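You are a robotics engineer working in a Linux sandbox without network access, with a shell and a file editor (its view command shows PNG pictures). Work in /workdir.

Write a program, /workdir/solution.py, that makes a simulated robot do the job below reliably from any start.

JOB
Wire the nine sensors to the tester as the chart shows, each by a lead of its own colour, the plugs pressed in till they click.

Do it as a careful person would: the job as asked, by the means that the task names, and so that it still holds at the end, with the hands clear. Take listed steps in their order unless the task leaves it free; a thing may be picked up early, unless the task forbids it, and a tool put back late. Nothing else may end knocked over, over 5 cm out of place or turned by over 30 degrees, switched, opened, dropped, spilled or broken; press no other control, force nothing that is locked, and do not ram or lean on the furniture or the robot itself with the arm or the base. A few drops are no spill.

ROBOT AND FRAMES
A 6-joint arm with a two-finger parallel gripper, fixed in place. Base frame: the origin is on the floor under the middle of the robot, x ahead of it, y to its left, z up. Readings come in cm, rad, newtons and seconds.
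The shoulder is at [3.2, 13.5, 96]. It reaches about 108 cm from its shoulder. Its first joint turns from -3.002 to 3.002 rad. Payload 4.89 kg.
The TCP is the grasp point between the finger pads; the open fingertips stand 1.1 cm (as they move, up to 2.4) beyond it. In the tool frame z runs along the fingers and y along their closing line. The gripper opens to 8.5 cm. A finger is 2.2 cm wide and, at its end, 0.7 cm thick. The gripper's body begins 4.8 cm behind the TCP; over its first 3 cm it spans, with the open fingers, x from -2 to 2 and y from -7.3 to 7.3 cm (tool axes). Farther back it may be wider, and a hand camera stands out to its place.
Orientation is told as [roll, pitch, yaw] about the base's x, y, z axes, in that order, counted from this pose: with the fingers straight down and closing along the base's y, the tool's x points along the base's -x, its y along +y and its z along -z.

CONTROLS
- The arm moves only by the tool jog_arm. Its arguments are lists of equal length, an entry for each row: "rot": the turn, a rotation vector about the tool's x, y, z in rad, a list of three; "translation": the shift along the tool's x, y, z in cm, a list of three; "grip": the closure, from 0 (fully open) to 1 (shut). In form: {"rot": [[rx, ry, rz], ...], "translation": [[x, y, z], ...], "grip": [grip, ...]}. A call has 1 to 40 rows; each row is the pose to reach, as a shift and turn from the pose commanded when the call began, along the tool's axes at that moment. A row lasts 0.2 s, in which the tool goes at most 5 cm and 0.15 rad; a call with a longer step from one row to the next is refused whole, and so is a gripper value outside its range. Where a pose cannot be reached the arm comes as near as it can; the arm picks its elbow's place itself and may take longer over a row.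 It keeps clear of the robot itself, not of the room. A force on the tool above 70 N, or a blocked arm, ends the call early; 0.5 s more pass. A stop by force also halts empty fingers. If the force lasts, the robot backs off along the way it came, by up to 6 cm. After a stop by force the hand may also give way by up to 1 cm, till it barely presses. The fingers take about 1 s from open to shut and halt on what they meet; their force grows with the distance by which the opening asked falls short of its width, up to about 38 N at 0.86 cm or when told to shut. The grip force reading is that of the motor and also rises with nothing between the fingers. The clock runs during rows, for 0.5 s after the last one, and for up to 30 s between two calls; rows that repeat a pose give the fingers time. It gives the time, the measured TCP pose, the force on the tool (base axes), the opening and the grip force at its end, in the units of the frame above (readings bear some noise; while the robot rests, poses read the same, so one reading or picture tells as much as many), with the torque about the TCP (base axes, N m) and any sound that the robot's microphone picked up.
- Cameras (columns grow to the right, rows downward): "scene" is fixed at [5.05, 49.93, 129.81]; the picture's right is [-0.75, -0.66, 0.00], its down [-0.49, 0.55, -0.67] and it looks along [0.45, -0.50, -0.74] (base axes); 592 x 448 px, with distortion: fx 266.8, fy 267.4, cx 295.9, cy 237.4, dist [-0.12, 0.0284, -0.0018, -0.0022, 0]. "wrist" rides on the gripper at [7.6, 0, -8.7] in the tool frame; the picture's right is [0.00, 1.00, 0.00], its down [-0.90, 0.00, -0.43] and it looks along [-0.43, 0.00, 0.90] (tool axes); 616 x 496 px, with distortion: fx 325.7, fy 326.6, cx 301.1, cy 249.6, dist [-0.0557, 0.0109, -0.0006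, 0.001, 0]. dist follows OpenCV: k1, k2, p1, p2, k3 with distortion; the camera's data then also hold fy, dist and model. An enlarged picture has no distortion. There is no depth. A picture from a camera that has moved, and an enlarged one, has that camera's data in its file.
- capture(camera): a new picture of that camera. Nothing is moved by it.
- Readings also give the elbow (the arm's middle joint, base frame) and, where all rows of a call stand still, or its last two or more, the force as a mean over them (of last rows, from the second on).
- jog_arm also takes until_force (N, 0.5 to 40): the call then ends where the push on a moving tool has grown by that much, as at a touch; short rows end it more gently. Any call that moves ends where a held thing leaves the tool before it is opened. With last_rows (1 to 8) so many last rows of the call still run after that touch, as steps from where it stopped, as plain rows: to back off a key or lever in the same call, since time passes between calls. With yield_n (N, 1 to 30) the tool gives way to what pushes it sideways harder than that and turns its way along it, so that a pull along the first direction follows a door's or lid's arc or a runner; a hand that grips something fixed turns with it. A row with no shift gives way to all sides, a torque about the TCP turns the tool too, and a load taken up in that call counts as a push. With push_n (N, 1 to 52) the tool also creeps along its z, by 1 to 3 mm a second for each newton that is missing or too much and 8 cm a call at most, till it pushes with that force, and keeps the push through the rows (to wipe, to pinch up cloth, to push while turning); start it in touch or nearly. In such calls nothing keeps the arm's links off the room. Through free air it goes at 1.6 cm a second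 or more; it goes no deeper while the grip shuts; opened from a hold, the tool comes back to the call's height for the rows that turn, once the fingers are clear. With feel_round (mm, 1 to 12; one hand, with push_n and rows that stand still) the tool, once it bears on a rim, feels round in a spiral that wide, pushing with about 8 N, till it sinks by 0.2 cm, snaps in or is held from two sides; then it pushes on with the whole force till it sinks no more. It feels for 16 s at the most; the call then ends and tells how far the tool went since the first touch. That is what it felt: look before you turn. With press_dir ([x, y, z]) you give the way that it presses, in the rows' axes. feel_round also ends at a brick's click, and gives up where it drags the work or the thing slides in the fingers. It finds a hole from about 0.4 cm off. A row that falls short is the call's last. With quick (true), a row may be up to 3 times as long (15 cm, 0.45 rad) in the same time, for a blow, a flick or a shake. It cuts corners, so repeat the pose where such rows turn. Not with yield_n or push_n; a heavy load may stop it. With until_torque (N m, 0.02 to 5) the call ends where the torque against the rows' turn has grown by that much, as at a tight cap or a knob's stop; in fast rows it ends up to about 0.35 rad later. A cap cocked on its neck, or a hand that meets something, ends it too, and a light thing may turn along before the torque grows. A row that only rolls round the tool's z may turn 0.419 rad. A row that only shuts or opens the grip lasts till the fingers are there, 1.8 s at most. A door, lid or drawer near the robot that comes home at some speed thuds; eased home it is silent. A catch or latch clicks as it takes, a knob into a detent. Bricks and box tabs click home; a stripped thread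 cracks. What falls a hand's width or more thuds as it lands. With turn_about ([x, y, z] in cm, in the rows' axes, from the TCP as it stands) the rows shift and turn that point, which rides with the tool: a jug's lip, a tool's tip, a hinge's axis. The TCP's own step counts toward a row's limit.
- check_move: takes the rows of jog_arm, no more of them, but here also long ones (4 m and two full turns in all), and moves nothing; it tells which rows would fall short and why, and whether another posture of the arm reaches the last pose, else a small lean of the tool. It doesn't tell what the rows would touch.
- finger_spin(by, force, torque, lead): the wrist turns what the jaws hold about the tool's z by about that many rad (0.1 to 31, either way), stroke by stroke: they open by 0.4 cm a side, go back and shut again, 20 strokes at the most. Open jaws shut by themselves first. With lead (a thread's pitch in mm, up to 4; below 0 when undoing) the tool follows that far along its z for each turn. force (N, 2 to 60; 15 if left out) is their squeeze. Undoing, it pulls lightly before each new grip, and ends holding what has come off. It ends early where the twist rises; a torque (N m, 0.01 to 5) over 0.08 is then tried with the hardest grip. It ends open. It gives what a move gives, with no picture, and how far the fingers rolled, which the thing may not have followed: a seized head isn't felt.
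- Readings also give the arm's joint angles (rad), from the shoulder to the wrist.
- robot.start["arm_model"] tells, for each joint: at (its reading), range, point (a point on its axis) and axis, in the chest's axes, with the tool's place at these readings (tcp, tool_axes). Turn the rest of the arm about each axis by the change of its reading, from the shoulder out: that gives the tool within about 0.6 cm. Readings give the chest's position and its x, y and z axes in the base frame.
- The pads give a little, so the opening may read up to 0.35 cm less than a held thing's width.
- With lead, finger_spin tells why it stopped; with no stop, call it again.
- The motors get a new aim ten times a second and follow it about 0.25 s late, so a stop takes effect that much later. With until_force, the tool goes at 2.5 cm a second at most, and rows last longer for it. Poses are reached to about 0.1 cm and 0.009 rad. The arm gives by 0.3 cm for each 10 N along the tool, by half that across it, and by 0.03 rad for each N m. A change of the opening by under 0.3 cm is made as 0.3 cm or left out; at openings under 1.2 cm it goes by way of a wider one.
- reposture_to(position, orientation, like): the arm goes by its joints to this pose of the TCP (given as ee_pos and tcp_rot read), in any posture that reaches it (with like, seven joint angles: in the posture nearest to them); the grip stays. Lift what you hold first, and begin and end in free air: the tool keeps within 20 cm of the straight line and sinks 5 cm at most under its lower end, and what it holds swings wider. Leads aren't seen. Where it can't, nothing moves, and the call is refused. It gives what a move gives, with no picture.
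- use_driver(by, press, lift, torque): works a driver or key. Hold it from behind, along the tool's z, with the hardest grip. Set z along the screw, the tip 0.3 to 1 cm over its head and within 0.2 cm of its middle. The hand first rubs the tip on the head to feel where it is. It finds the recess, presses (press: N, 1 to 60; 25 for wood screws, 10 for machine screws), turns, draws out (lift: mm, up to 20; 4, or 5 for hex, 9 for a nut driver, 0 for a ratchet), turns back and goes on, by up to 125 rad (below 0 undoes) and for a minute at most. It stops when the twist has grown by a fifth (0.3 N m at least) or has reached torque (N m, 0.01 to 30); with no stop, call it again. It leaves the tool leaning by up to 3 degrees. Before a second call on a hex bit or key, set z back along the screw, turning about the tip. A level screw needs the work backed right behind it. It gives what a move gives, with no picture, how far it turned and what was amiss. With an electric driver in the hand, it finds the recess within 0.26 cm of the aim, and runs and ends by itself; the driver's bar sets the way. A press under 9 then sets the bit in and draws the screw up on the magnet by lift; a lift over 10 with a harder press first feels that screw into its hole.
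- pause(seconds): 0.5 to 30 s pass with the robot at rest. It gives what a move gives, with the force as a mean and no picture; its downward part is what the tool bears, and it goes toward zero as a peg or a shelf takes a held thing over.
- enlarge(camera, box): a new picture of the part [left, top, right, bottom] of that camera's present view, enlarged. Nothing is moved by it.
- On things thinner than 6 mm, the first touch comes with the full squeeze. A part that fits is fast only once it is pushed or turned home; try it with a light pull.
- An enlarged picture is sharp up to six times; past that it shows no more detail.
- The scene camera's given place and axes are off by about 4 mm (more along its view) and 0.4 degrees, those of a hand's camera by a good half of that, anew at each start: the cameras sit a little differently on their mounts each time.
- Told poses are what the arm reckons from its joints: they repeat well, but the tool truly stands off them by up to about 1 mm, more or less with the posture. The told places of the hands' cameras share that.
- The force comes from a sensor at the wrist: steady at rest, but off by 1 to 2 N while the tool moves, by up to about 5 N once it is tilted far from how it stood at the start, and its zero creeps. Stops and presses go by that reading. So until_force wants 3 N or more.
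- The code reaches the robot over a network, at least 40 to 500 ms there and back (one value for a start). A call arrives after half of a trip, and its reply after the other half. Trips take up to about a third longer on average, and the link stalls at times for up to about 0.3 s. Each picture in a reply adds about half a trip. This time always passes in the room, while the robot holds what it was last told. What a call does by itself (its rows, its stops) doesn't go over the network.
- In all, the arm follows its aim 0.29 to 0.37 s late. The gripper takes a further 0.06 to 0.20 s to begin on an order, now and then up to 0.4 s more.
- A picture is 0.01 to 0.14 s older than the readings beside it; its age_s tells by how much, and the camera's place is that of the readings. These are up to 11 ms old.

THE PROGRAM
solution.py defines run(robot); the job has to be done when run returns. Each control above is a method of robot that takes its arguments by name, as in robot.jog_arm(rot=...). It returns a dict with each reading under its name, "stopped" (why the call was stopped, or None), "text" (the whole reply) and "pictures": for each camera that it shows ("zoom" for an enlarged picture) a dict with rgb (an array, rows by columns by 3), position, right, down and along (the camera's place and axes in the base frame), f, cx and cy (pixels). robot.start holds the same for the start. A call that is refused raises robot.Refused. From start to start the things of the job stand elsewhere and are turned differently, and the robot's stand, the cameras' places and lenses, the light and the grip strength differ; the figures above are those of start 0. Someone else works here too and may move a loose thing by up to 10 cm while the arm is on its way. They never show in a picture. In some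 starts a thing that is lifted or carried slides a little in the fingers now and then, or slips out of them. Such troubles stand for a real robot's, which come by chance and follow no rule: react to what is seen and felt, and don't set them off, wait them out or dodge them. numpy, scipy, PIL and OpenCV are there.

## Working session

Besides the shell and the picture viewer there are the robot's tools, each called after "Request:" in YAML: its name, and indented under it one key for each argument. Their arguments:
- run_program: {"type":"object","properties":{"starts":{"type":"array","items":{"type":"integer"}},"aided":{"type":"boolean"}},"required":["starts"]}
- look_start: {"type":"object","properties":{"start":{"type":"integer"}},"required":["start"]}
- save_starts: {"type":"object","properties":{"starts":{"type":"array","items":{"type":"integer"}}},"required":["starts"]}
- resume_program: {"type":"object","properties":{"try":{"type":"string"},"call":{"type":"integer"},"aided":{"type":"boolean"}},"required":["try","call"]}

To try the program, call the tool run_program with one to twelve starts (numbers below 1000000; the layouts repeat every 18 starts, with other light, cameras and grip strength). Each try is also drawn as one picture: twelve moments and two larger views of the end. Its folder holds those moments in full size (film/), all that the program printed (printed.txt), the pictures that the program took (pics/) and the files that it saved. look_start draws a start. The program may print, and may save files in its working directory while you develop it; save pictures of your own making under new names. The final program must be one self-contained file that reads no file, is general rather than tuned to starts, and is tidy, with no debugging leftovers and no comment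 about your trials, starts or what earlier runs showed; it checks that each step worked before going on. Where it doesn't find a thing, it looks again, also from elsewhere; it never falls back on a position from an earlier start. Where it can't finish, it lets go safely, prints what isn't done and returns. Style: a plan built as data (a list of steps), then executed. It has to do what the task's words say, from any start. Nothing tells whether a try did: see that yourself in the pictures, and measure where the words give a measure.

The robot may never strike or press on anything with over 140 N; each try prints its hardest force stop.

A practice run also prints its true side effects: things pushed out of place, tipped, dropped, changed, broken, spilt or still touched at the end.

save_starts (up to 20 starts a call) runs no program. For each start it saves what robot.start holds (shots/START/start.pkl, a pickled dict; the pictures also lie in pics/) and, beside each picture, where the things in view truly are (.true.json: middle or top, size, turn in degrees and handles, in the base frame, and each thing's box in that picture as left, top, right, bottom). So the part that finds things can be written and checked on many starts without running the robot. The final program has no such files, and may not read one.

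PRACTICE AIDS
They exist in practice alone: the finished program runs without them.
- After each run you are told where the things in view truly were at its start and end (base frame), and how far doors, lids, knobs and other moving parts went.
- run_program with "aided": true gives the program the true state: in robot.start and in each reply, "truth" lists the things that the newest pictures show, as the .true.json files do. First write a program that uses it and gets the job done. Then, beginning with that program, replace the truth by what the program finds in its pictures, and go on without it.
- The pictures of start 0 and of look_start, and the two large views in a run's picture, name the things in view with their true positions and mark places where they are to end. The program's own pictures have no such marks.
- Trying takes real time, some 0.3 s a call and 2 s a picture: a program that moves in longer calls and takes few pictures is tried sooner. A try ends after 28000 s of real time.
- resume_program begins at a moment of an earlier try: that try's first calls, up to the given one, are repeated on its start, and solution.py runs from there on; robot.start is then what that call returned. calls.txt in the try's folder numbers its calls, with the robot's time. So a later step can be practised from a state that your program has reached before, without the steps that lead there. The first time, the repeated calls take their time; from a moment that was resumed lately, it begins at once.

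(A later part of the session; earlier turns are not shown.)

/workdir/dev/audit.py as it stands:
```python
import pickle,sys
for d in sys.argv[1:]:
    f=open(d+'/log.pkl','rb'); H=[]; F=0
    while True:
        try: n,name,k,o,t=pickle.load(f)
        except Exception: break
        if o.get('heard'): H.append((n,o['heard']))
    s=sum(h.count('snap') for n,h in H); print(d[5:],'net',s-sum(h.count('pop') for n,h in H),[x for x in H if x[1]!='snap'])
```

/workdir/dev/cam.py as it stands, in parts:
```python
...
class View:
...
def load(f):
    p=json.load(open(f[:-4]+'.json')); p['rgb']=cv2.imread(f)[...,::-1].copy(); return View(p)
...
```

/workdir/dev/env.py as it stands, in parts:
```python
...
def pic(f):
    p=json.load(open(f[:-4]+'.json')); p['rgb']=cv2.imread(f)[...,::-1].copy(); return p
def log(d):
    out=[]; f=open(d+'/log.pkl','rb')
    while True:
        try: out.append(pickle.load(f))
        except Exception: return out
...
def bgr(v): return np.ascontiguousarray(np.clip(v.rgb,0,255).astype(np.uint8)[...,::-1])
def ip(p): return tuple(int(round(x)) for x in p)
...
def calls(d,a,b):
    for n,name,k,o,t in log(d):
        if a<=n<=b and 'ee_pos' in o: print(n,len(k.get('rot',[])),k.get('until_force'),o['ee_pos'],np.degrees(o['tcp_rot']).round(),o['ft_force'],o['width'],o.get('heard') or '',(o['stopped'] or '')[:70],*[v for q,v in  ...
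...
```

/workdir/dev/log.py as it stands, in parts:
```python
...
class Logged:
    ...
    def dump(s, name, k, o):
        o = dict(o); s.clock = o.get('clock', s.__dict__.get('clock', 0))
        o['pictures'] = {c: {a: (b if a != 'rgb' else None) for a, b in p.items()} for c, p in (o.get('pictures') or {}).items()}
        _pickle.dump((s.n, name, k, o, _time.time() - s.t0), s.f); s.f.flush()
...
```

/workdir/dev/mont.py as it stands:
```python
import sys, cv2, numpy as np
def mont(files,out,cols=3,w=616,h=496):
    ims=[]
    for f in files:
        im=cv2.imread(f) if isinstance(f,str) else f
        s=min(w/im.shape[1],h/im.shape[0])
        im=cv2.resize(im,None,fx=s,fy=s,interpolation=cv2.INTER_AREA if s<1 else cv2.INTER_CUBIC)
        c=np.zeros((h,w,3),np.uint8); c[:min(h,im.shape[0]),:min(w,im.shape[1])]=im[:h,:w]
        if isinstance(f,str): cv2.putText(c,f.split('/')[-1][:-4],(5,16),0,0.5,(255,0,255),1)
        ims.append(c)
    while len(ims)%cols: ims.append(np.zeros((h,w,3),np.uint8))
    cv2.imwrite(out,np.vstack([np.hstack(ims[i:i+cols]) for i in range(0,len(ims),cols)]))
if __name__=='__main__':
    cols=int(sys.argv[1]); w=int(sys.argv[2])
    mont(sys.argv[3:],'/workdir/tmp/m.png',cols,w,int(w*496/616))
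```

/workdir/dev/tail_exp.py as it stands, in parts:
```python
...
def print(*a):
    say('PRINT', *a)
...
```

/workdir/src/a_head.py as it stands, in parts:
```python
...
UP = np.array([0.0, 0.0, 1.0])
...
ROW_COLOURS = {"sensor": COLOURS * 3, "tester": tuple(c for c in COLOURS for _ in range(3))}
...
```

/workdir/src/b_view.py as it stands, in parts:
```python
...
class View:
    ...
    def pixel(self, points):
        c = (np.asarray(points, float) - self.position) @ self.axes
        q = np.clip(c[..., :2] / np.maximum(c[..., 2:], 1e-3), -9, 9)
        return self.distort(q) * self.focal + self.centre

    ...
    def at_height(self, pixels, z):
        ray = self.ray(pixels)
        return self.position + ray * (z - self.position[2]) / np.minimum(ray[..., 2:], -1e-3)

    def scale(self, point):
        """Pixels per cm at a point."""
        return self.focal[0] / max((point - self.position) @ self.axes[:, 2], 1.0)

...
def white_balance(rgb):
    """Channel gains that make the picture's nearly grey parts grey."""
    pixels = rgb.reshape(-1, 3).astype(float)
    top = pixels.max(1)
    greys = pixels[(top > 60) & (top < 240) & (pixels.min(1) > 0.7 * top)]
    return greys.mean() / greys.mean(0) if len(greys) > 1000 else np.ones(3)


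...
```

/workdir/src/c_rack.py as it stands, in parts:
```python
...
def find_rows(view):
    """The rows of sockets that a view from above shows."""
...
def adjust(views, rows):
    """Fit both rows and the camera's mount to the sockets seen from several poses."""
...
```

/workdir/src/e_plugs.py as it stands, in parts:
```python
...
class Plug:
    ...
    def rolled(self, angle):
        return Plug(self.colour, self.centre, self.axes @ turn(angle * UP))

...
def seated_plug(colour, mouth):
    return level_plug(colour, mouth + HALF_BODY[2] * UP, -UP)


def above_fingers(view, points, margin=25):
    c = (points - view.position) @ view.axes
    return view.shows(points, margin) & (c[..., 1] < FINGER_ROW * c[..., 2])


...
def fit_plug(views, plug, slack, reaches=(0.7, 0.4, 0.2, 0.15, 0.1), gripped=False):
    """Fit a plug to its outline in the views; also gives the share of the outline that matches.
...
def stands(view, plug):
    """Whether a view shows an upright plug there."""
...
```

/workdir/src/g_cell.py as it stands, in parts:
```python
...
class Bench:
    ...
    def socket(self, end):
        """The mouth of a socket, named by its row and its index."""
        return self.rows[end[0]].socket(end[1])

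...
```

View /workdir/runs/025_start119/film.png

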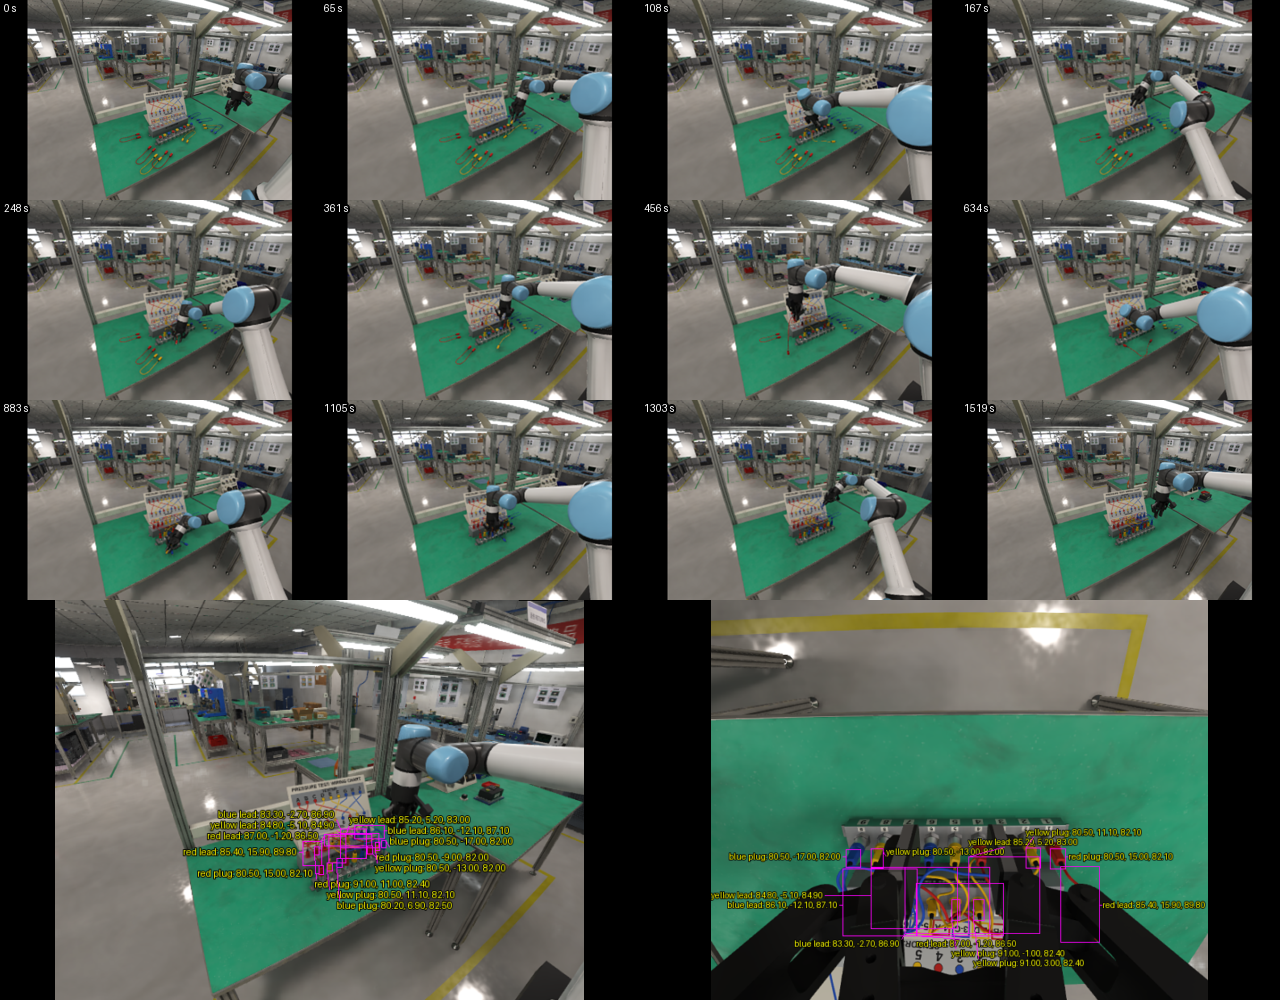

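```bash
cd /workdir && ls runs/025_start119/pics | grep png | tail -12; tail -25 runs/025_start119/calls.txt; cat dev/env.py | head -40
```

```text
585_zoom.png
595_wrist.png
597_wrist.png
599_wrist.png
602_zoom.png
606_zoom.png
610_zoom.png
612_zoom.png
621_wrist.png
623_wrist.png
625_wrist.png
627_wrist.png
550 1465.5 s jog_arm
551 1465.6 s enlarge
552 1470.6 s jog_arm
553 1474.7 s jog_arm
554 1482.8 s jog_arm
555 1482.9 s enlarge
556 1488.8 s jog_arm
557 1488.9 s enlarge
558 1490.1 s jog_arm
559 1492.2 s jog_arm
560 1494.8 s jog_arm
561 1496.0 s jog_arm
562 1497.4 s jog_arm
563 1499.8 s jog_arm
564 1505.9 s jog_arm
565 1508.9 s jog_arm
566 1509.0 s capture
567 1511.2 s jog_arm
568 1511.4 s capture
569 1513.1 s jog_arm
570 1513.2 s capture
571 1515.5 s jog_arm
572 1515.5 s capture
573 1516.8 s jog_arm
574 1519.0 s jog_arm
import pickle,time,glob,json,sys,os
exec(''.join(open(f).read() for f in sorted(glob.glob('/workdir/src/*.py'))))
np.set_printoptions(precision=2,suppress=True,linewidth=200)
sys.path.insert(0,'/workdir/dev')
from mont import mont
def pic(f):
    p=json.load(open(f[:-4]+'.json')); p['rgb']=cv2.imread(f)[...,::-1].copy(); return p
def log(d):
    out=[]; f=open(d+'/log.pkl','rb')
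    while True:
        try: out.append(pickle.load(f))
        except Exception: return out
def wrists(d,mount=np.zeros(6)):
    P=[pic(f) for f in sorted(glob.glob(d+'/pics/*_wrist.png'))]
    b=white_balance(P[0]['rgb']); return [View(p,mount,b) for p in P[1:]]
def bgr(v): return np.ascontiguousarray(np.clip(v.rgb,0,255).astype(np.uint8)[...,::-1])
def ip(p): return tuple(int(round(x)) for x in p)
def drawplug(im,v,p,col=(255,255,255),k=1):
    C=np.array(list(itertools.product((-1,1),repeat=3)))*HALF_BODY
    q=v.pixel(p.centre+C@p.axes.T)*k+(k-1)/2
    for i in range(8):
        for b in (1,2,4):
            if not i&b: cv2.line(im,ip(q[i]),ip(q[i|b]),col,1,cv2.LINE_AA)
    cv2.line(im,ip(v.pixel(p.centre)*k),ip(v.pixel(p.tip)*k),(255,0,255),1)
say=print
def offline_bench(k):
    V=wrists(f'/workdir/runs/006_start{k}')
    rows,mount=adjust(V,find_rows(V[0]))
    st=pickle.load(open(f'/workdir/shots/{k}/start.pkl','rb'))
    b=Bench(Linkage(st),rows,read_chart(V[4],rows['tester']))
    for v in V[:1]+V[5:]: b.update(v)
    return b,V
def run_pics(d):
    """call number -> picture file"""
    files=sorted(glob.glob(d+'/pics/*.png'),key=lambda f:int(os.path.basename(f).split('_')[0]))[2:]
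    ns=[n for n,name,k,o,t in log(d) if name in('capture','enlarge')]
    return dict(zip(ns,files))
def run_cal(d):
    f=d+'/cal.pkl'
    f='/workdir/tmp/cal_'+os.path.basename(d)+'.pkl'
```

```bash
cd /workdir && cat > tmp/v1.py <<'EOF'
exec(open('dev/env.py').read())
d='keep/025_start119/pics/'
ims=[]
fs=sorted(glob.glob(d+'*_wrist.png'),key=lambda f:int(os.path.basename(f).split('_')[0]))
pt=np.array([80.5,7,82.])
sel=[]
for f in fs:
    v=View(pic(f))
    if above_fingers(v,pt,30) and v.scale(pt)>8.5: sel.append((f,v))
print(len(sel),[os.path.basename(f)[:3] for f,v in sel])
for f,v in sel[-24:]:
    p=v.pixel(pt); r=int(v.scale(pt)*5)
    im=cv2.getRectSubPix(bgr(v),(2*r,2*r),tuple(map(float,p))); im=cv2.resize(im,(250,250),interpolation=cv2.INTER_CUBIC)
    cv2.putText(im,os.path.basename(f)[:3],(3,15),0,0.5,(255,255,255),1); ims.append(im)
while len(ims)%6: ims.append(ims[0]*0)
cv2.imwrite('tmp/a.png',np.vstack([np.hstack(ims[i:i+6]) for i in range(0,len(ims),6)]))
EOF
python3 tmp/v1.py
```

```text
22 ['007', '012', '057', '087', '117', '119', '172', '174', '176', '231', '259', '326', '379', '381', '442', '498', '559', '599', '621', '623', '625', '627']
```

View /workdir/tmp/a.png

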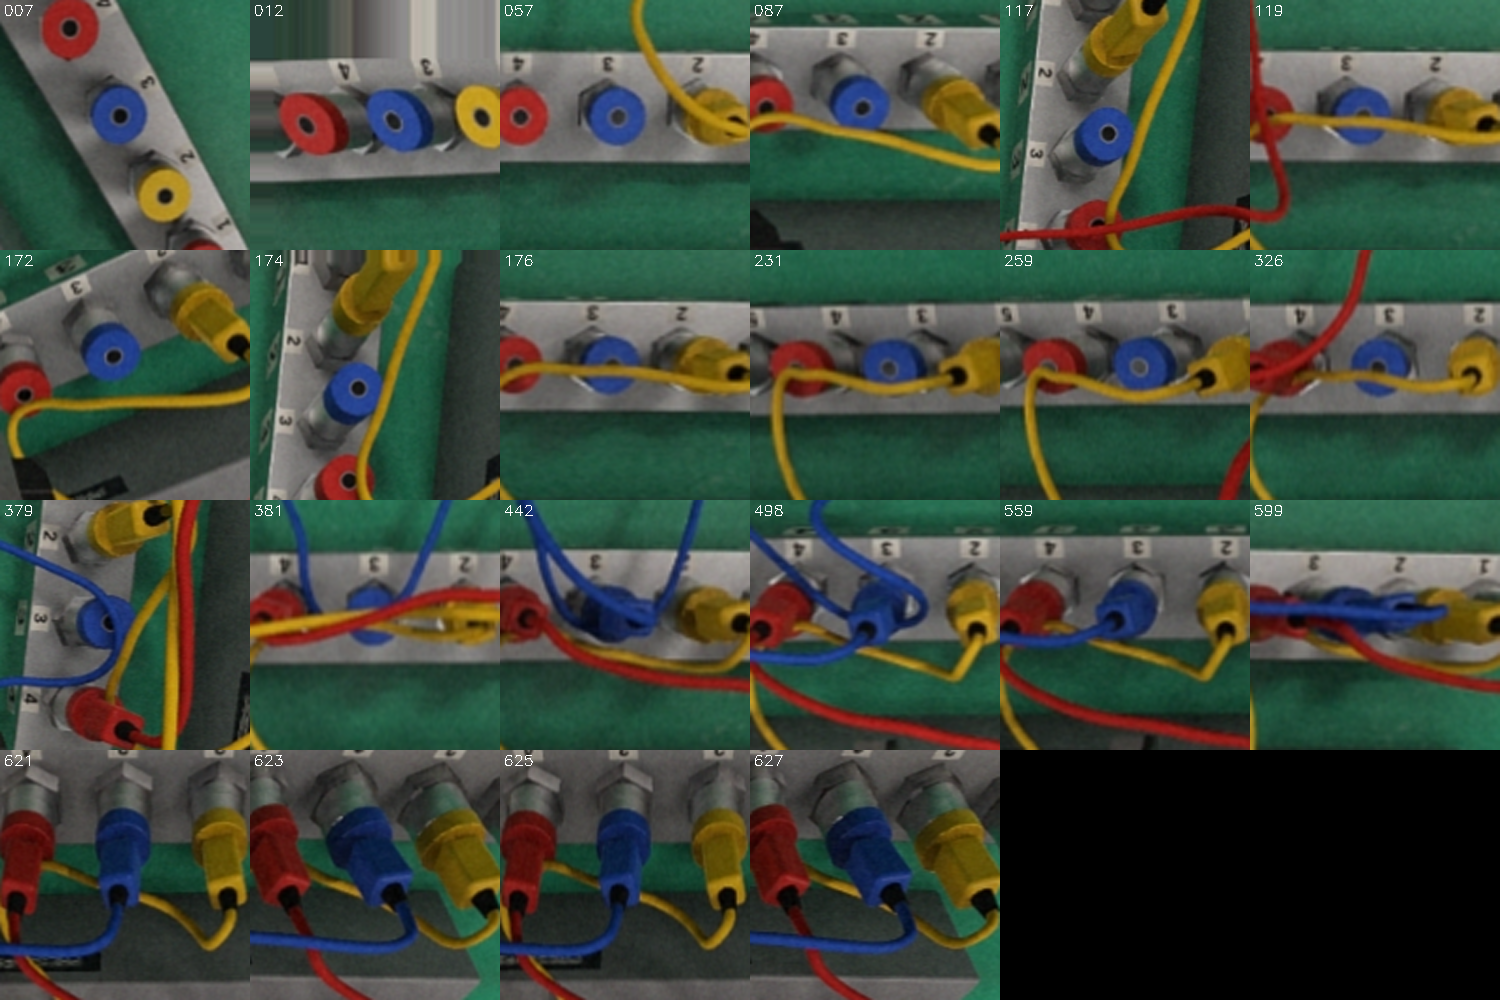

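```bash
cd /workdir && cat > tmp/v2.py <<'EOF'
exec(open('dev/env.py').read())
d=sys.argv[1]
fs=sorted(glob.glob(d+'/pics/*_wrist.png'),key=lambda f:int(os.path.basename(f).split('_')[0]))
b=white_balance(pic(fs[0])['rgb'])
V=[View(pic(f),np.zeros(6),b) for f in fs[1:10]]
rows,mount=adjust(V,find_rows(V[0]))
W=[View(pic(f),mount,b) for f in fs[-int(sys.argv[2]):]]
for kind in rows:
  for i in range(9):
    p=seated_plug(ROW_COLOURS[kind][i],rows[kind].socket(i))
    vs=[v for v in W if above_fingers(v,p.centre,10)]
    if not vs: print(kind,i+1,'-'); continue
    s,m=max((fit_plug(vs,p.rolled(r),(1,1,1,.3,.3,1),(0.15,0.15,0.1)) for r in (0,.5,-.5)),key=lambda f:f[1])
    print(kind,i+1,len(vs),p.centre,s.centre-p.centre,s.way,round(m,2),[int(stands(v,p)) for v in W])
EOF
python3 tmp/v2.py keep/025_start119 4; python3 -c "
import cv2,numpy as np
d='/workdir/keep/025_start119/'
a=[cv2.imread(d+'pics/%d_wrist.png'%k)[:280] for k in (621,625,623,627)]
cv2.imwrite('/workdir/tmp/a.png',cv2.resize(np.vstack([np.hstack(a[:2]),np.hstack(a[2:])]),None,fx=1.4,fy=1.4,interpolation=cv2.INTER_CUBIC))
print(cv2.imread(d+'film/11_1519s.png').shape)"
```

```text
sensor 1 2 [80.49 14.94 81.98] [-0.2  -0.1   0.31] [-0.05 -0.02 -1.  ] 0.89 [1, 0, 1, 0]
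sensor 2 4 [80.49 10.94 81.98] [-0.05  0.04  0.01] [-0.01 -0.06 -1.  ] 0.9 [1, 1, 1, 1]
sensor 3 4 [80.5   6.94 81.98] [-0.22 -0.04  0.18] [ 0.02  0.04 -1.  ] 0.77 [1, 0, 1, 1]
sensor 4 4 [80.5   2.94 81.98] [-0.11 -0.03  0.25] [ 0.04  0.   -1.  ] 0.89 [1, 1, 1, 1]
sensor 5 4 [80.5  -1.06 81.98] [ 0.08 -0.   -0.03] [-0.02  0.01 -1.  ] 0.9 [1, 1, 1, 1]
sensor 6 4 [80.5  -5.06 81.98] [ 0.03  0.02 -0.04] [-0. -0. -1.] 0.88 [1, 1, 1, 1]
sensor 7 4 [80.5  -9.06 81.98] [ 0.08 -0.06 -0.03] [ 0.02 -0.01 -1.  ] 0.85 [1, 1, 1, 1]
sensor 8 4 [ 80.5  -13.06  81.98] [ 0.08 -0.03 -0.03] [-0.   -0.01 -1.  ] 0.93 [1, 1, 1, 1]
sensor 9 2 [ 80.51 -17.06  81.98] [-0.06  0.03  0.01] [-0.02 -0.01 -1.  ] 0.9 [0, 1, 0, 1]
tester 1 4 [90.99 14.95 82.36] [ 0.01 -0.03  0.01] [-0.02 -0.02 -1.  ] 0.72 [1, 1, 1, 1]
tester 2 4 [90.99 10.95 82.36] [0.01 0.04 0.02] [ 0.03  0.01 -1.  ] 0.82 [1, 1, 1, 1]
tester 3 4 [91.    6.95 82.36] [ 0.02 -0.    0.01] [ 0.02  0.   -1.  ] 0.83 [1, 1, 1, 1]
tester 4 4 [91.    2.95 82.36] [-0.01 -0.01 -0.05] [-0.09 -0.02 -1.  ] 0.71 [1, 1, 1, 1]
tester 5 4 [91.01 -1.05 82.36] [-0.04 -0.02 -0.05] [-0.08 -0.02 -1.  ] 0.69 [1, 0, 1, 0]
tester 6 4 [91.01 -5.05 82.36] [-0.12  0.03  0.02] [-0.14  0.   -0.99] 0.57 [1, 0, 1, 0]
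tester 7 4 [91.01 -9.05 82.36] [ 0.07 -0.03 -0.04] [-0.03  0.01 -1.  ] 0.71 [1, 1, 1, 1]
tester 8 4 [ 91.02 -13.05  82.36] [ 0.09 -0.04 -0.04] [ 0. -0. -1.] 0.83 [1, 1, 1, 1]
tester 9 4 [ 91.02 -17.05  82.36] [ 0.14 -0.13 -0.05] [-0.01 -0.   -1.  ] 0.79 [1, 1, 1, 1]
(400, 640, 3)
```

View /workdir/tmp/a.png

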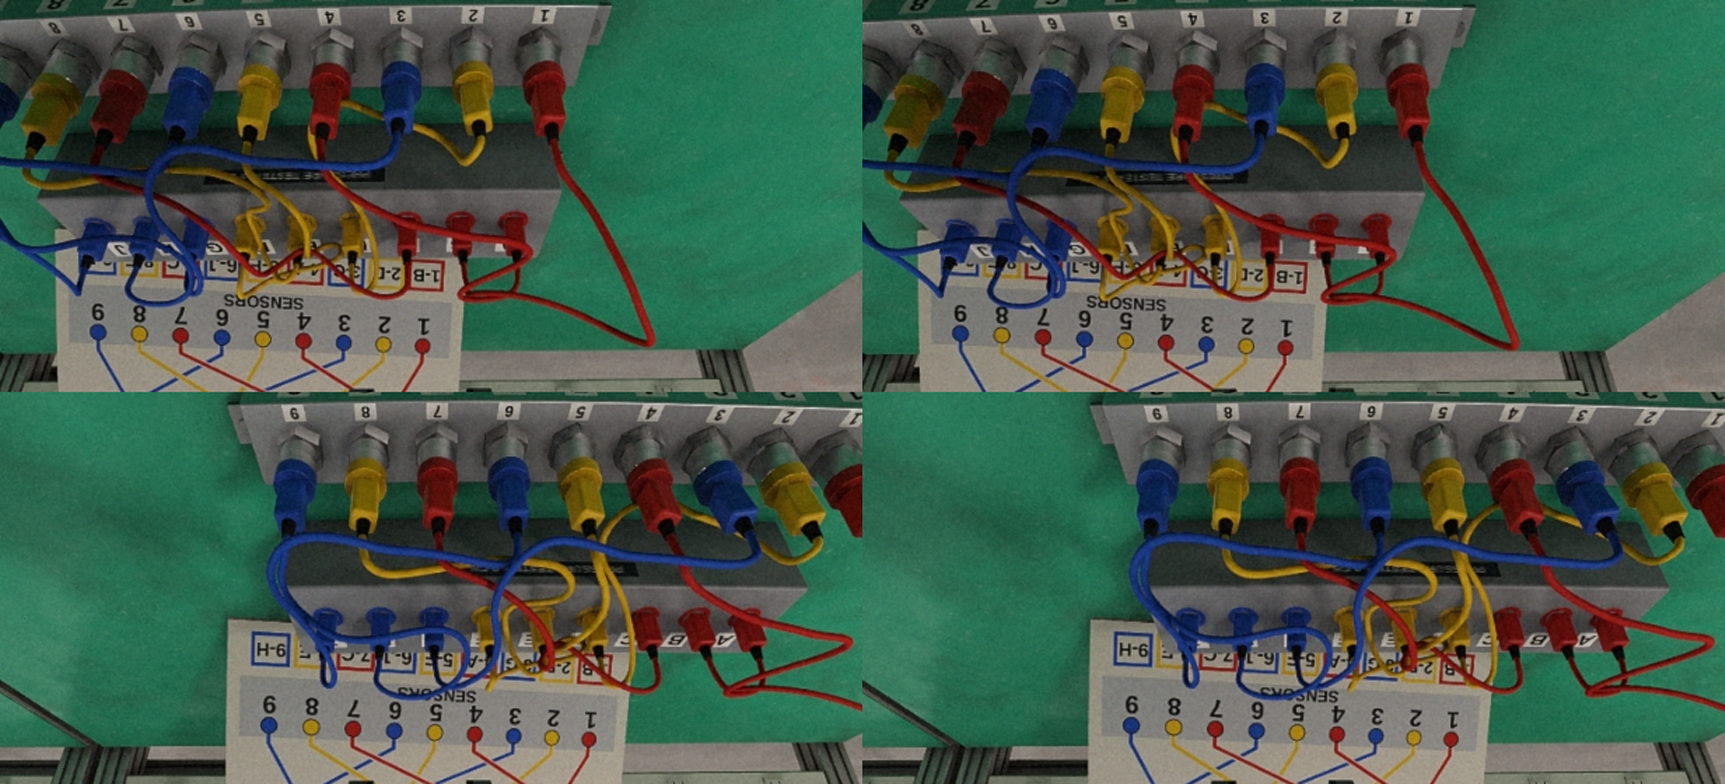

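```bash
cd /workdir && cat > tmp/v3.py <<'EOF'
exec(open('dev/env.py').read())
from collections import defaultdict
first=True
for d in sorted(glob.glob('runs/02[12]_start*')):
    L=log(d); S=defaultdict(list)
    for n,name,k,o,t in L:
        if name not in('capture','enlarge'): continue
        for th in o.get('truth') or []:
            if first and 'plug' in th.get('name',''): print(th); first=False
            if 'plug' in th.get('name',''):
                m=np.array(th['middle'])
                if 81.8<m[2]<83.3: S[(round((m[0])/2.6),round(m[1]/1.0))].append((n,*m))
    for key,v in S.items():
        v=np.array(v)
        if len(v)<15: continue
        med=np.median(v[:,1:],0); dev=v[:,1:]-med
        big=np.linalg.norm(dev,axis=1)>0.25
        if big.sum()>1: print(d[5:],med,len(v),big.sum(),' '.join('%d'%round(10*z) for z in dev[-40:,2]))
EOF
python3 tmp/v3.py | cut -c1-220 | head -40
```

```text
{'name': 'red plug', 'centre': [65.7, 10.6, 74.7], 'size': [1.4, 1.4, 4.8], 'yaw': -117.0, 'tilt': 90, 'foot_top_z': [74.0, 75.4]}Traceback (most recent call last):
  File "/workdir/tmp/v3.py", line 11, in <module>
    m=np.array(th['middle'])
               ~~^^^^^^^^^^
KeyError: 'middle'
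```

```bash
cd /workdir && cat > tmp/v3.py <<'EOF'
exec(open('dev/env.py').read())
for d in sorted(glob.glob('runs/02[012]_start*')):
    L=log(d); S=[]
    for n,name,k,o,t in L:
        if name not in('capture','enlarge'): continue
        for th in o.get('truth') or []:
            if 'plug' in th.get('name',''):
                m=np.array(th['centre'])
                if 81.8<m[2]<83.3:
                    for s in S:
                        if np.linalg.norm(np.median(np.array(s)[:,1:3],0)-m[:2])<1: s.append((n,*m,th.get('tilt',0))); break
                    else: S.append([(n,*m,th.get('tilt',0))])
    for v in S:
        v=np.array(v)
        if len(v)<15: continue
        med=np.median(v[:,1:4],0); dev=v[:,1:4]-med
        big=np.linalg.norm(dev,axis=1)>0.28
        if big.sum()>1: print(d[5:],med,len(v),big.sum(),'dz',''.join('%d'%round(10*z) for z in dev[-60:,2]),'max',dev[3:][np.argmax(dev[3:,2])],'tilt',set(v[big,4]))
EOF
python3 tmp/v3.py | sed 's/np.float64//g' | cut -c1-200 | head -40
```

```text
(no output)
```

```bash
cd /workdir && cat > tmp/v3.py <<'EOF'
exec(open('dev/env.py').read())
tot=0; H=np.zeros(12,int)
for d in sorted(glob.glob('runs/0[12]*_start*'))[-40:]:
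    if not os.path.exists(d+'/log.pkl'): continue
    L=log(d); S=[]
    for n,name,k,o,t in L:
        if name not in('capture','enlarge'): continue
        for th in o.get('truth') or []:
            if 'plug' in th.get('name',''):
                m=np.array(th['centre'])
                if 81.8<m[2]<83.3:
                    for s in S:
                        if np.linalg.norm(np.median(np.array(s)[:,1:3],0)-m[:2])<1: s.append((n,*m,th.get('tilt',0))); break
                    else: S.append([(n,*m,th.get('tilt',0))])
    for v in S:
        v=np.array(v)
        if len(v)<8: continue
        med=np.median(v[:,1:4],0); dev=v[:,1:4]-med
        H+=np.bincount(np.clip(np.round(np.linalg.norm(dev,axis=1)*10).astype(int),0,11),minlength=12)
        big=np.linalg.norm(dev,axis=1)>0.25
        if big.sum()>0: print(d[5:],med,len(v),[(int(a[0]),tuple(np.round(b,1).tolist()),int(a[4])) for a,b in zip(v[big],dev[big])][:3])
print(H)
EOF
python3 tmp/v3.py | sed 's/np.float64//g' | cut -c1-170 | tail -30
```

```text
018_start7 [75.5 20.  82. ] 230 [(337, (0.0, 0.0, 0.3), 0), (339, (0.0, 0.0, 0.3), 0), (341, (0.0, 0.0, 0.3), 0)]
022_start33 [80.5 15.  82. ] 27 [(435, (0.1, -0.3, 0.3), 9)]
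[24796  2493   207    45     1     0     0     0     0     0     0     0]
```

```bash
cd /workdir && cat > tmp/v4.py <<'EOF'
exec(open('dev/env.py').read())
for d,p in (('runs/018_start7',[75.5,20,82]),('runs/022_start33',[80.5,15,82])):
    last=None; out=[]
    for n,name,k,o,t in log(d):
        if o.get('heard') and o['heard']!='snap': out.append((n,o['heard']))
        if name not in('capture','enlarge'): continue
        for th in o.get('truth') or []:
            if 'plug' in th['name'] and np.linalg.norm(np.array(th['centre'])-p)<1.2:
                c=(np.round(np.array(th['centre'])-p,1).tolist(),th.get('tilt',0))
                if c!=last: out.append((n,c))
                last=c
    print(d,n,out[:40])
# jitter statistics: plugs whose position changes from sample to sample
for d in sorted(glob.glob('runs/02[012]_start*')):
    L=log(d); S=[]
    for n,name,k,o,t in L:
        if name not in('capture','enlarge'): continue
        for th in o.get('truth') or []:
            if 'plug' in th.get('name',''):
                m=np.array(th['centre'])
                if 81.8<m[2]<83.3:
                    for s in S:
                        if np.linalg.norm(np.median(np.array(s)[:,1:3],0)-m[:2])<1: s.append((n,*m,th.get('tilt',0))); break
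                    else: S.append([(n,*m,th.get('tilt',0))])
    for v in S:
        v=np.array(v)
        if len(v)>8 and np.ptp(v[2:,3])>0.15: print(d[5:],np.median(v[:,1:4],0),''.join('%d'%round(10*z) for z in (v[:,3]-v[:,3].min())[-50:]))
EOF
python3 tmp/v4.py | cut -c1-1100 | head -24
```

```text
runs/018_start7 1314 [(165, ([0.0, 0.0, 0.0], 0)), (323, 'pop'), (337, ([0.0, 0.0, 0.3], 0)), (507, 'pop'), (522, ([0.0, 0.0, 0.0], 0)), (971, 'thud'), (973, 'thud, thud'), (1201, 'pop'), (1228, 'pop'), (1243, ([0.0, 0.0, 0.0], 1)), (1308, ([0.0, 0.0, 0.0], 0)), (1310, ([0.0, 0.0, 0.0], 1))]
runs/022_start33 553 [(435, ([0.1, -0.3, 0.3], 9)), (455, ([0.0, 0.0, 0.0], 1))]
020_start0 [75.5 10.  82.2] 33333333333333333333333333333333333333333333333333
020_start0 [85.9  6.  82.5] 00000000000011111111111111111111111222222222222222
020_start5 [38.6 54.1 82.2] 22222222222222222222222222222222222222222222222222
```

```bash
cd /workdir && cat > tmp/v5.py <<'EOF'
exec(open('dev/env.py').read())
d='runs/022_start33'
for n,name,k,o,t in log(d):
    if 425<=n<=440:
        s=[(np.round(np.array(th['centre']),1).tolist(),th.get('tilt')) for th in o.get('truth') or [] if 'red' in th['name'] and np.linalg.norm(np.array(th['centre'])-[83,15,85])<7] if name in('capture','enlarge') else ''
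        print(n,name,np.round(o.get('ee_pos',[0]),0),np.round(o.get('ft_force',[0]),0),o.get('heard'),s)
EOF
python3 tmp/v5.py | cut -c1-200; python3 dev/audit.py runs/020_start0 runs/020_start5 | cut -c1-300; python3 -c "
import cv2,numpy as np
d='/workdir/keep/025_start119/'
a=[cv2.resize(cv2.imread(d+'pics/%d_wrist.png'%k)[y:y+110,x:x+190],None,fx=4,fy=4,interpolation=cv2.INTER_CUBIC) for k,x,y in ((621,190,15),(625,190,15),(623,420,20),(627,420,20))]
cv2.imwrite('/workdir/tmp/a.png',np.clip(np.vstack([np.hstack(a[:2]),np.hstack(a[2:])])*1.6,0,255))"
```

```text
425 jog_arm [81. 13. 84.] [-1.  1. -0.] None 
426 jog_arm [81. 13. 84.] [-7.  5. 31.] None 
427 jog_arm [81. 13. 84.] [-2.  3.  1.] None 
428 jog_arm [81. 13. 84.] [ 7.  5. -1.] None 
429 jog_arm [81. 13. 84.] [-2.  2.  0.] None 
430 jog_arm [81. 13. 84.] [-1.  0.  0.] None 
431 jog_arm [81. 14. 87.] [-1. -0. -0.] None 
432 jog_arm [81. 14. 87.] [-1. -0. -0.] None 
433 jog_arm [81. 14. 86.] [-3.  3. 33.] None 
434 jog_arm [81. 14. 86.] [-7.  3. 50.] None 
435 enlarge [0] [0] None [([80.6, 14.7, 82.3], 9)]
436 jog_arm [81. 14. 86.] [ 2.  2. -0.] None 
437 jog_arm [81. 14. 86.] [-1. -0. -0.] None 
438 jog_arm [81. 13. 84.] [-1.  0.  1.] None 
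439 jog_arm [81. 13. 84.] [1. 0. 0.] None 
440 jog_arm [81. 13. 86.] [-1.  0. -0.] None 
020_start0 net 15 [(165, 'pop'), (616, 'pop'), (686, 'pop')]
020_start5 net 14 [(329, 'pop'), (366, 'pop')][ WARN:0@0.147] global loadsave.cpp:1063 imwrite_ Unsupported depth image for selected encoder is fallbacked to CV_8U.
```

View /workdir/tmp/a.png

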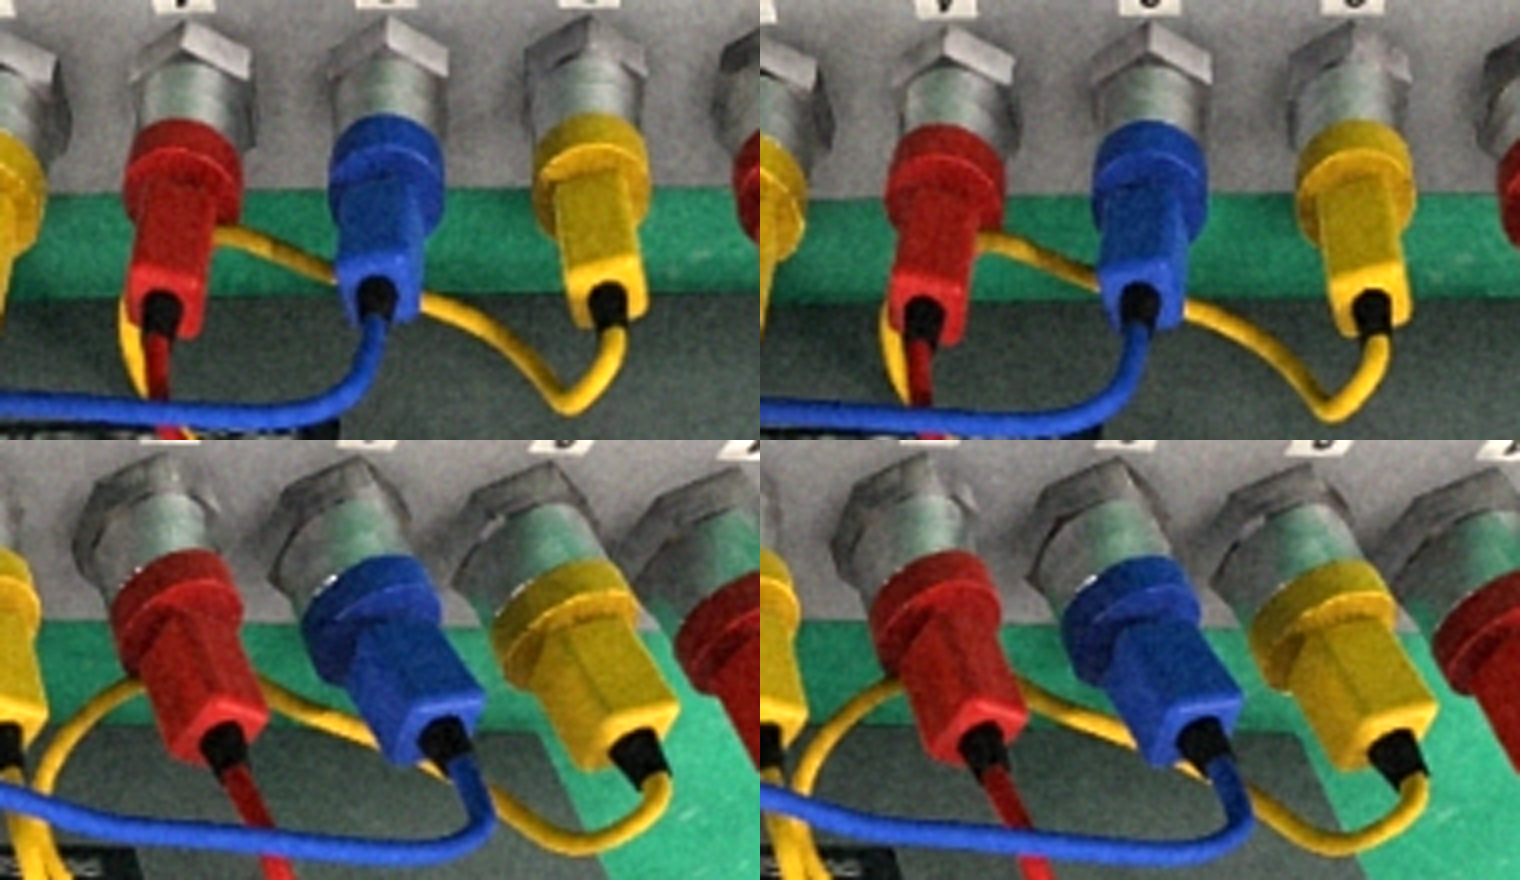

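```bash
cd /workdir && cat > tmp/v6.py <<'EOF'
exec(open('dev/env.py').read())
d='keep/025_start119'
C=[l.split() for l in open(d+'/calls.txt')]
C=[c for c in C if c[0].isdigit()]
fs=sorted(glob.glob(d+'/pics/*.png'),key=lambda f:int(os.path.basename(f).split('_')[0]))[2:]
ns=[int(c[0]) for c in C if c[3] in('capture','enlarge')]
print(len(fs),len(ns))
P=dict(zip(ns,fs))
t0=0;out=''
for c in C:
    n=int(c[0]); t=float(c[1])
    if 340<n<520:
        if n in P:
            p=json.load(open(P[n][:-4]+'.json')); v=View(pic(P[n])); 
            out+=f"\n{n} {os.path.basename(P[n])[:5]} {v.at_height(np.array(v.rgb.shape[1::-1])*[.5,.5 if 'zoom' in P[n] else .3],78).round()[:2]}:"
        else: out+=' %.1f'%(t-t0)
    t0=t
print(out)
pickle.dump(P,open('tmp/P.pkl','wb'))
EOF
python3 tmp/v6.py
```

```text
145 145
 1.6 1.6
343 388_z [70. 16.]: 2.4 2.1 1.2 1.6 1.4
349 395_z [69. 15.]: 1.8 5.1 4.2 9.4
354 400_z [ 92. -41.]: 5.9
356 402_z [ 91. -17.]: 2.8 2.3 2.6 1.2 1.4 2.5 6.0 3.4
365 412_w [70. 16.]: 3.7
367 414_w [ 77. -31.]: 7.1 3.3
370 417_z [ 82. -33.]: 1.7 1.4 1.6
374 421_z [ 82. -32.]: 8.5 9.7 3.4 5.4
379 426_z [73. -4.]: 6.4
381 429_z [80. -7.]: 1.2 2.5 2.4 1.2 1.2 2.4 6.0 6.5
390 438_w [69. -7.]: 2.7
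392 440_w [70. -8.]: 2.3
394 442_w [79. -2.]: 4.8 3.2
397 445_z [ 69. -12.]: 1.7 1.6 1.6
401 449_z [ 69. -12.]: 5.0 4.1 9.2
405 454_z [96. 48.]: 5.9
407 456_z [93. 13.]: 1.2 2.5 2.4 1.2 1.2 2.4 6.0 3.6
416 465_w [70. -9.]: 2.4
418 467_w [ 83. -31.]: 5.4 3.2
421 470_z [66. 14.]: 1.4
423 472_z [67. 14.]: 1.9 1.6 1.6
427 476_z [67. 13.]: 5.7 4.0 5.7 4.0 4.8 4.0 5.7 4.0 4.7 4.0 4.6 4.0 5.1 3.9 6.7 1.2 2.4 5.9 1.5
447 498_w [73. 12.]: 1.6
449 500_w [69. 14.]: 5.3 3.2
452 503_z [72. 11.]: 3.5 3.2
455 506_z [71. 10.]: 2.6
457 508_z [71. 11.]: 1.7 1.7 1.6
461 512_z [71. 11.]: 10.4 4.0 19.0 4.4 4.9
467 519_z [ 72. -28.]: 6.1
469 521_z [ 80. -31.]: 1.2 2.4 2.4 1.2 1.4 2.4 6.0 6.3
478 530_w [ 68. -30.]: 2.5
480 532_w [ 69. -31.]: 2.1
482 534_w [ 79. -23.]: 2.2 3.2
485 537_z [ 72. -32.]: 1.8 1.6 1.6
489 541_z [ 71. -31.]: 4.4 3.5 9.9
493 546_z [108.  97.]: 5.9
495 548_z [98. 30.]: 1.3 2.4 2.4 1.2 1.2 2.4 6.1 3.4
504 557_w [ 69. -32.]: 3.4
506 559_w [73. 12.]: 6.0 3.3
509 562_z [ 92. -27.]: 1.7 1.6 1.6
513 566_z [ 92. -28.]: 21.0 3.2 4.7 5.1 1.9 1.8
```

```bash
cd /workdir && python3 - <<'EOF'
exec(open('dev/env.py').read())
d='keep/025_start119/pics/'
fs=[glob.glob(d+'%d_*.png'%k)[0] for k in (381,412,426,429,438,442,465,472,498,500,512,559)]
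mont(fs,'tmp/a.png',4,460,370)
EOF
```

```text
(no output)
```

View /workdir/tmp/a.png

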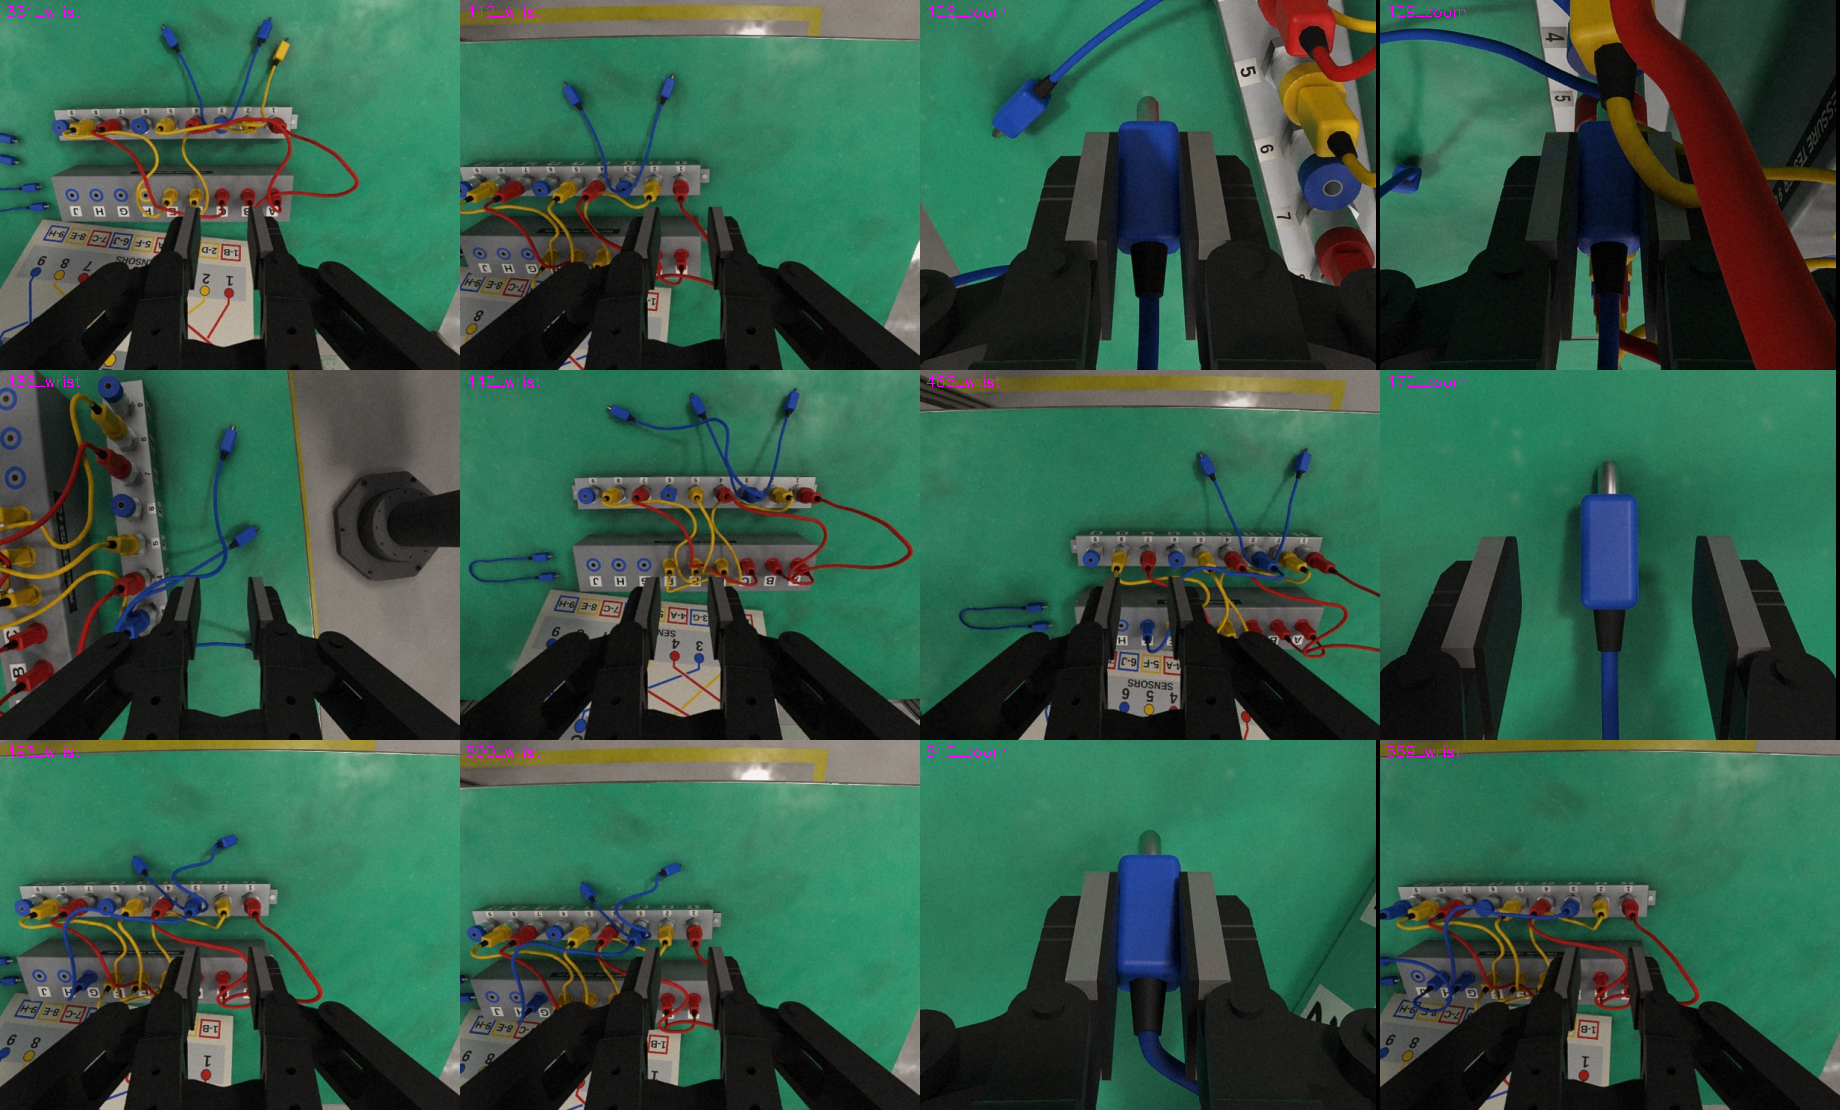

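```bash
cd /workdir && cat > tmp/v7.py <<'EOF'
exec(open('dev/env.py').read())
d='keep/025_start119'
fs=sorted(glob.glob(d+'/pics/*_wrist.png'),key=lambda f:int(os.path.basename(f).split('_')[0]))
b=white_balance(pic(fs[0])['rgb'])
V=[View(pic(f),np.zeros(6),b) for f in fs[1:10]]
rows,mount=adjust(V,find_rows(V[0]))
up=seated_plug('blue',rows['sensor'].socket(2)).rolled(-0.2)
ims=[]
for k in (412,438,442,465,498,500,534,559,595,597,599,621):
    v=View(pic(glob.glob(d+'/pics/%d_*.png'%k)[0]),mount,b)
    p=v.pixel(up.centre); r=int(v.scale(up.centre)*3.5)
    K=6; im=cv2.resize(np.clip(bgr(v)*1.7,0,255).astype(np.uint8),None,fx=K,fy=K,interpolation=cv2.INTER_CUBIC)
    for q in (up.tail,up.centre+1.4*UP,up.centre-1.4*UP): cv2.circle(im,ip(v.pixel(q)*K+2.5),4,(255,255,255),-1)
    im=cv2.getRectSubPix(im,(2*r*K,2*r*K),tuple(map(float,p*K))); im=cv2.resize(im,(380,380))
    cv2.putText(im,str(k),(3,15),0,0.5,(255,255,255),1); ims.append(im)
cv2.imwrite('tmp/a.png',np.vstack([np.hstack(ims[i:i+4]) for i in range(0,len(ims),4)]))
EOF
python3 tmp/v7.py
```

```text
(no output)
```

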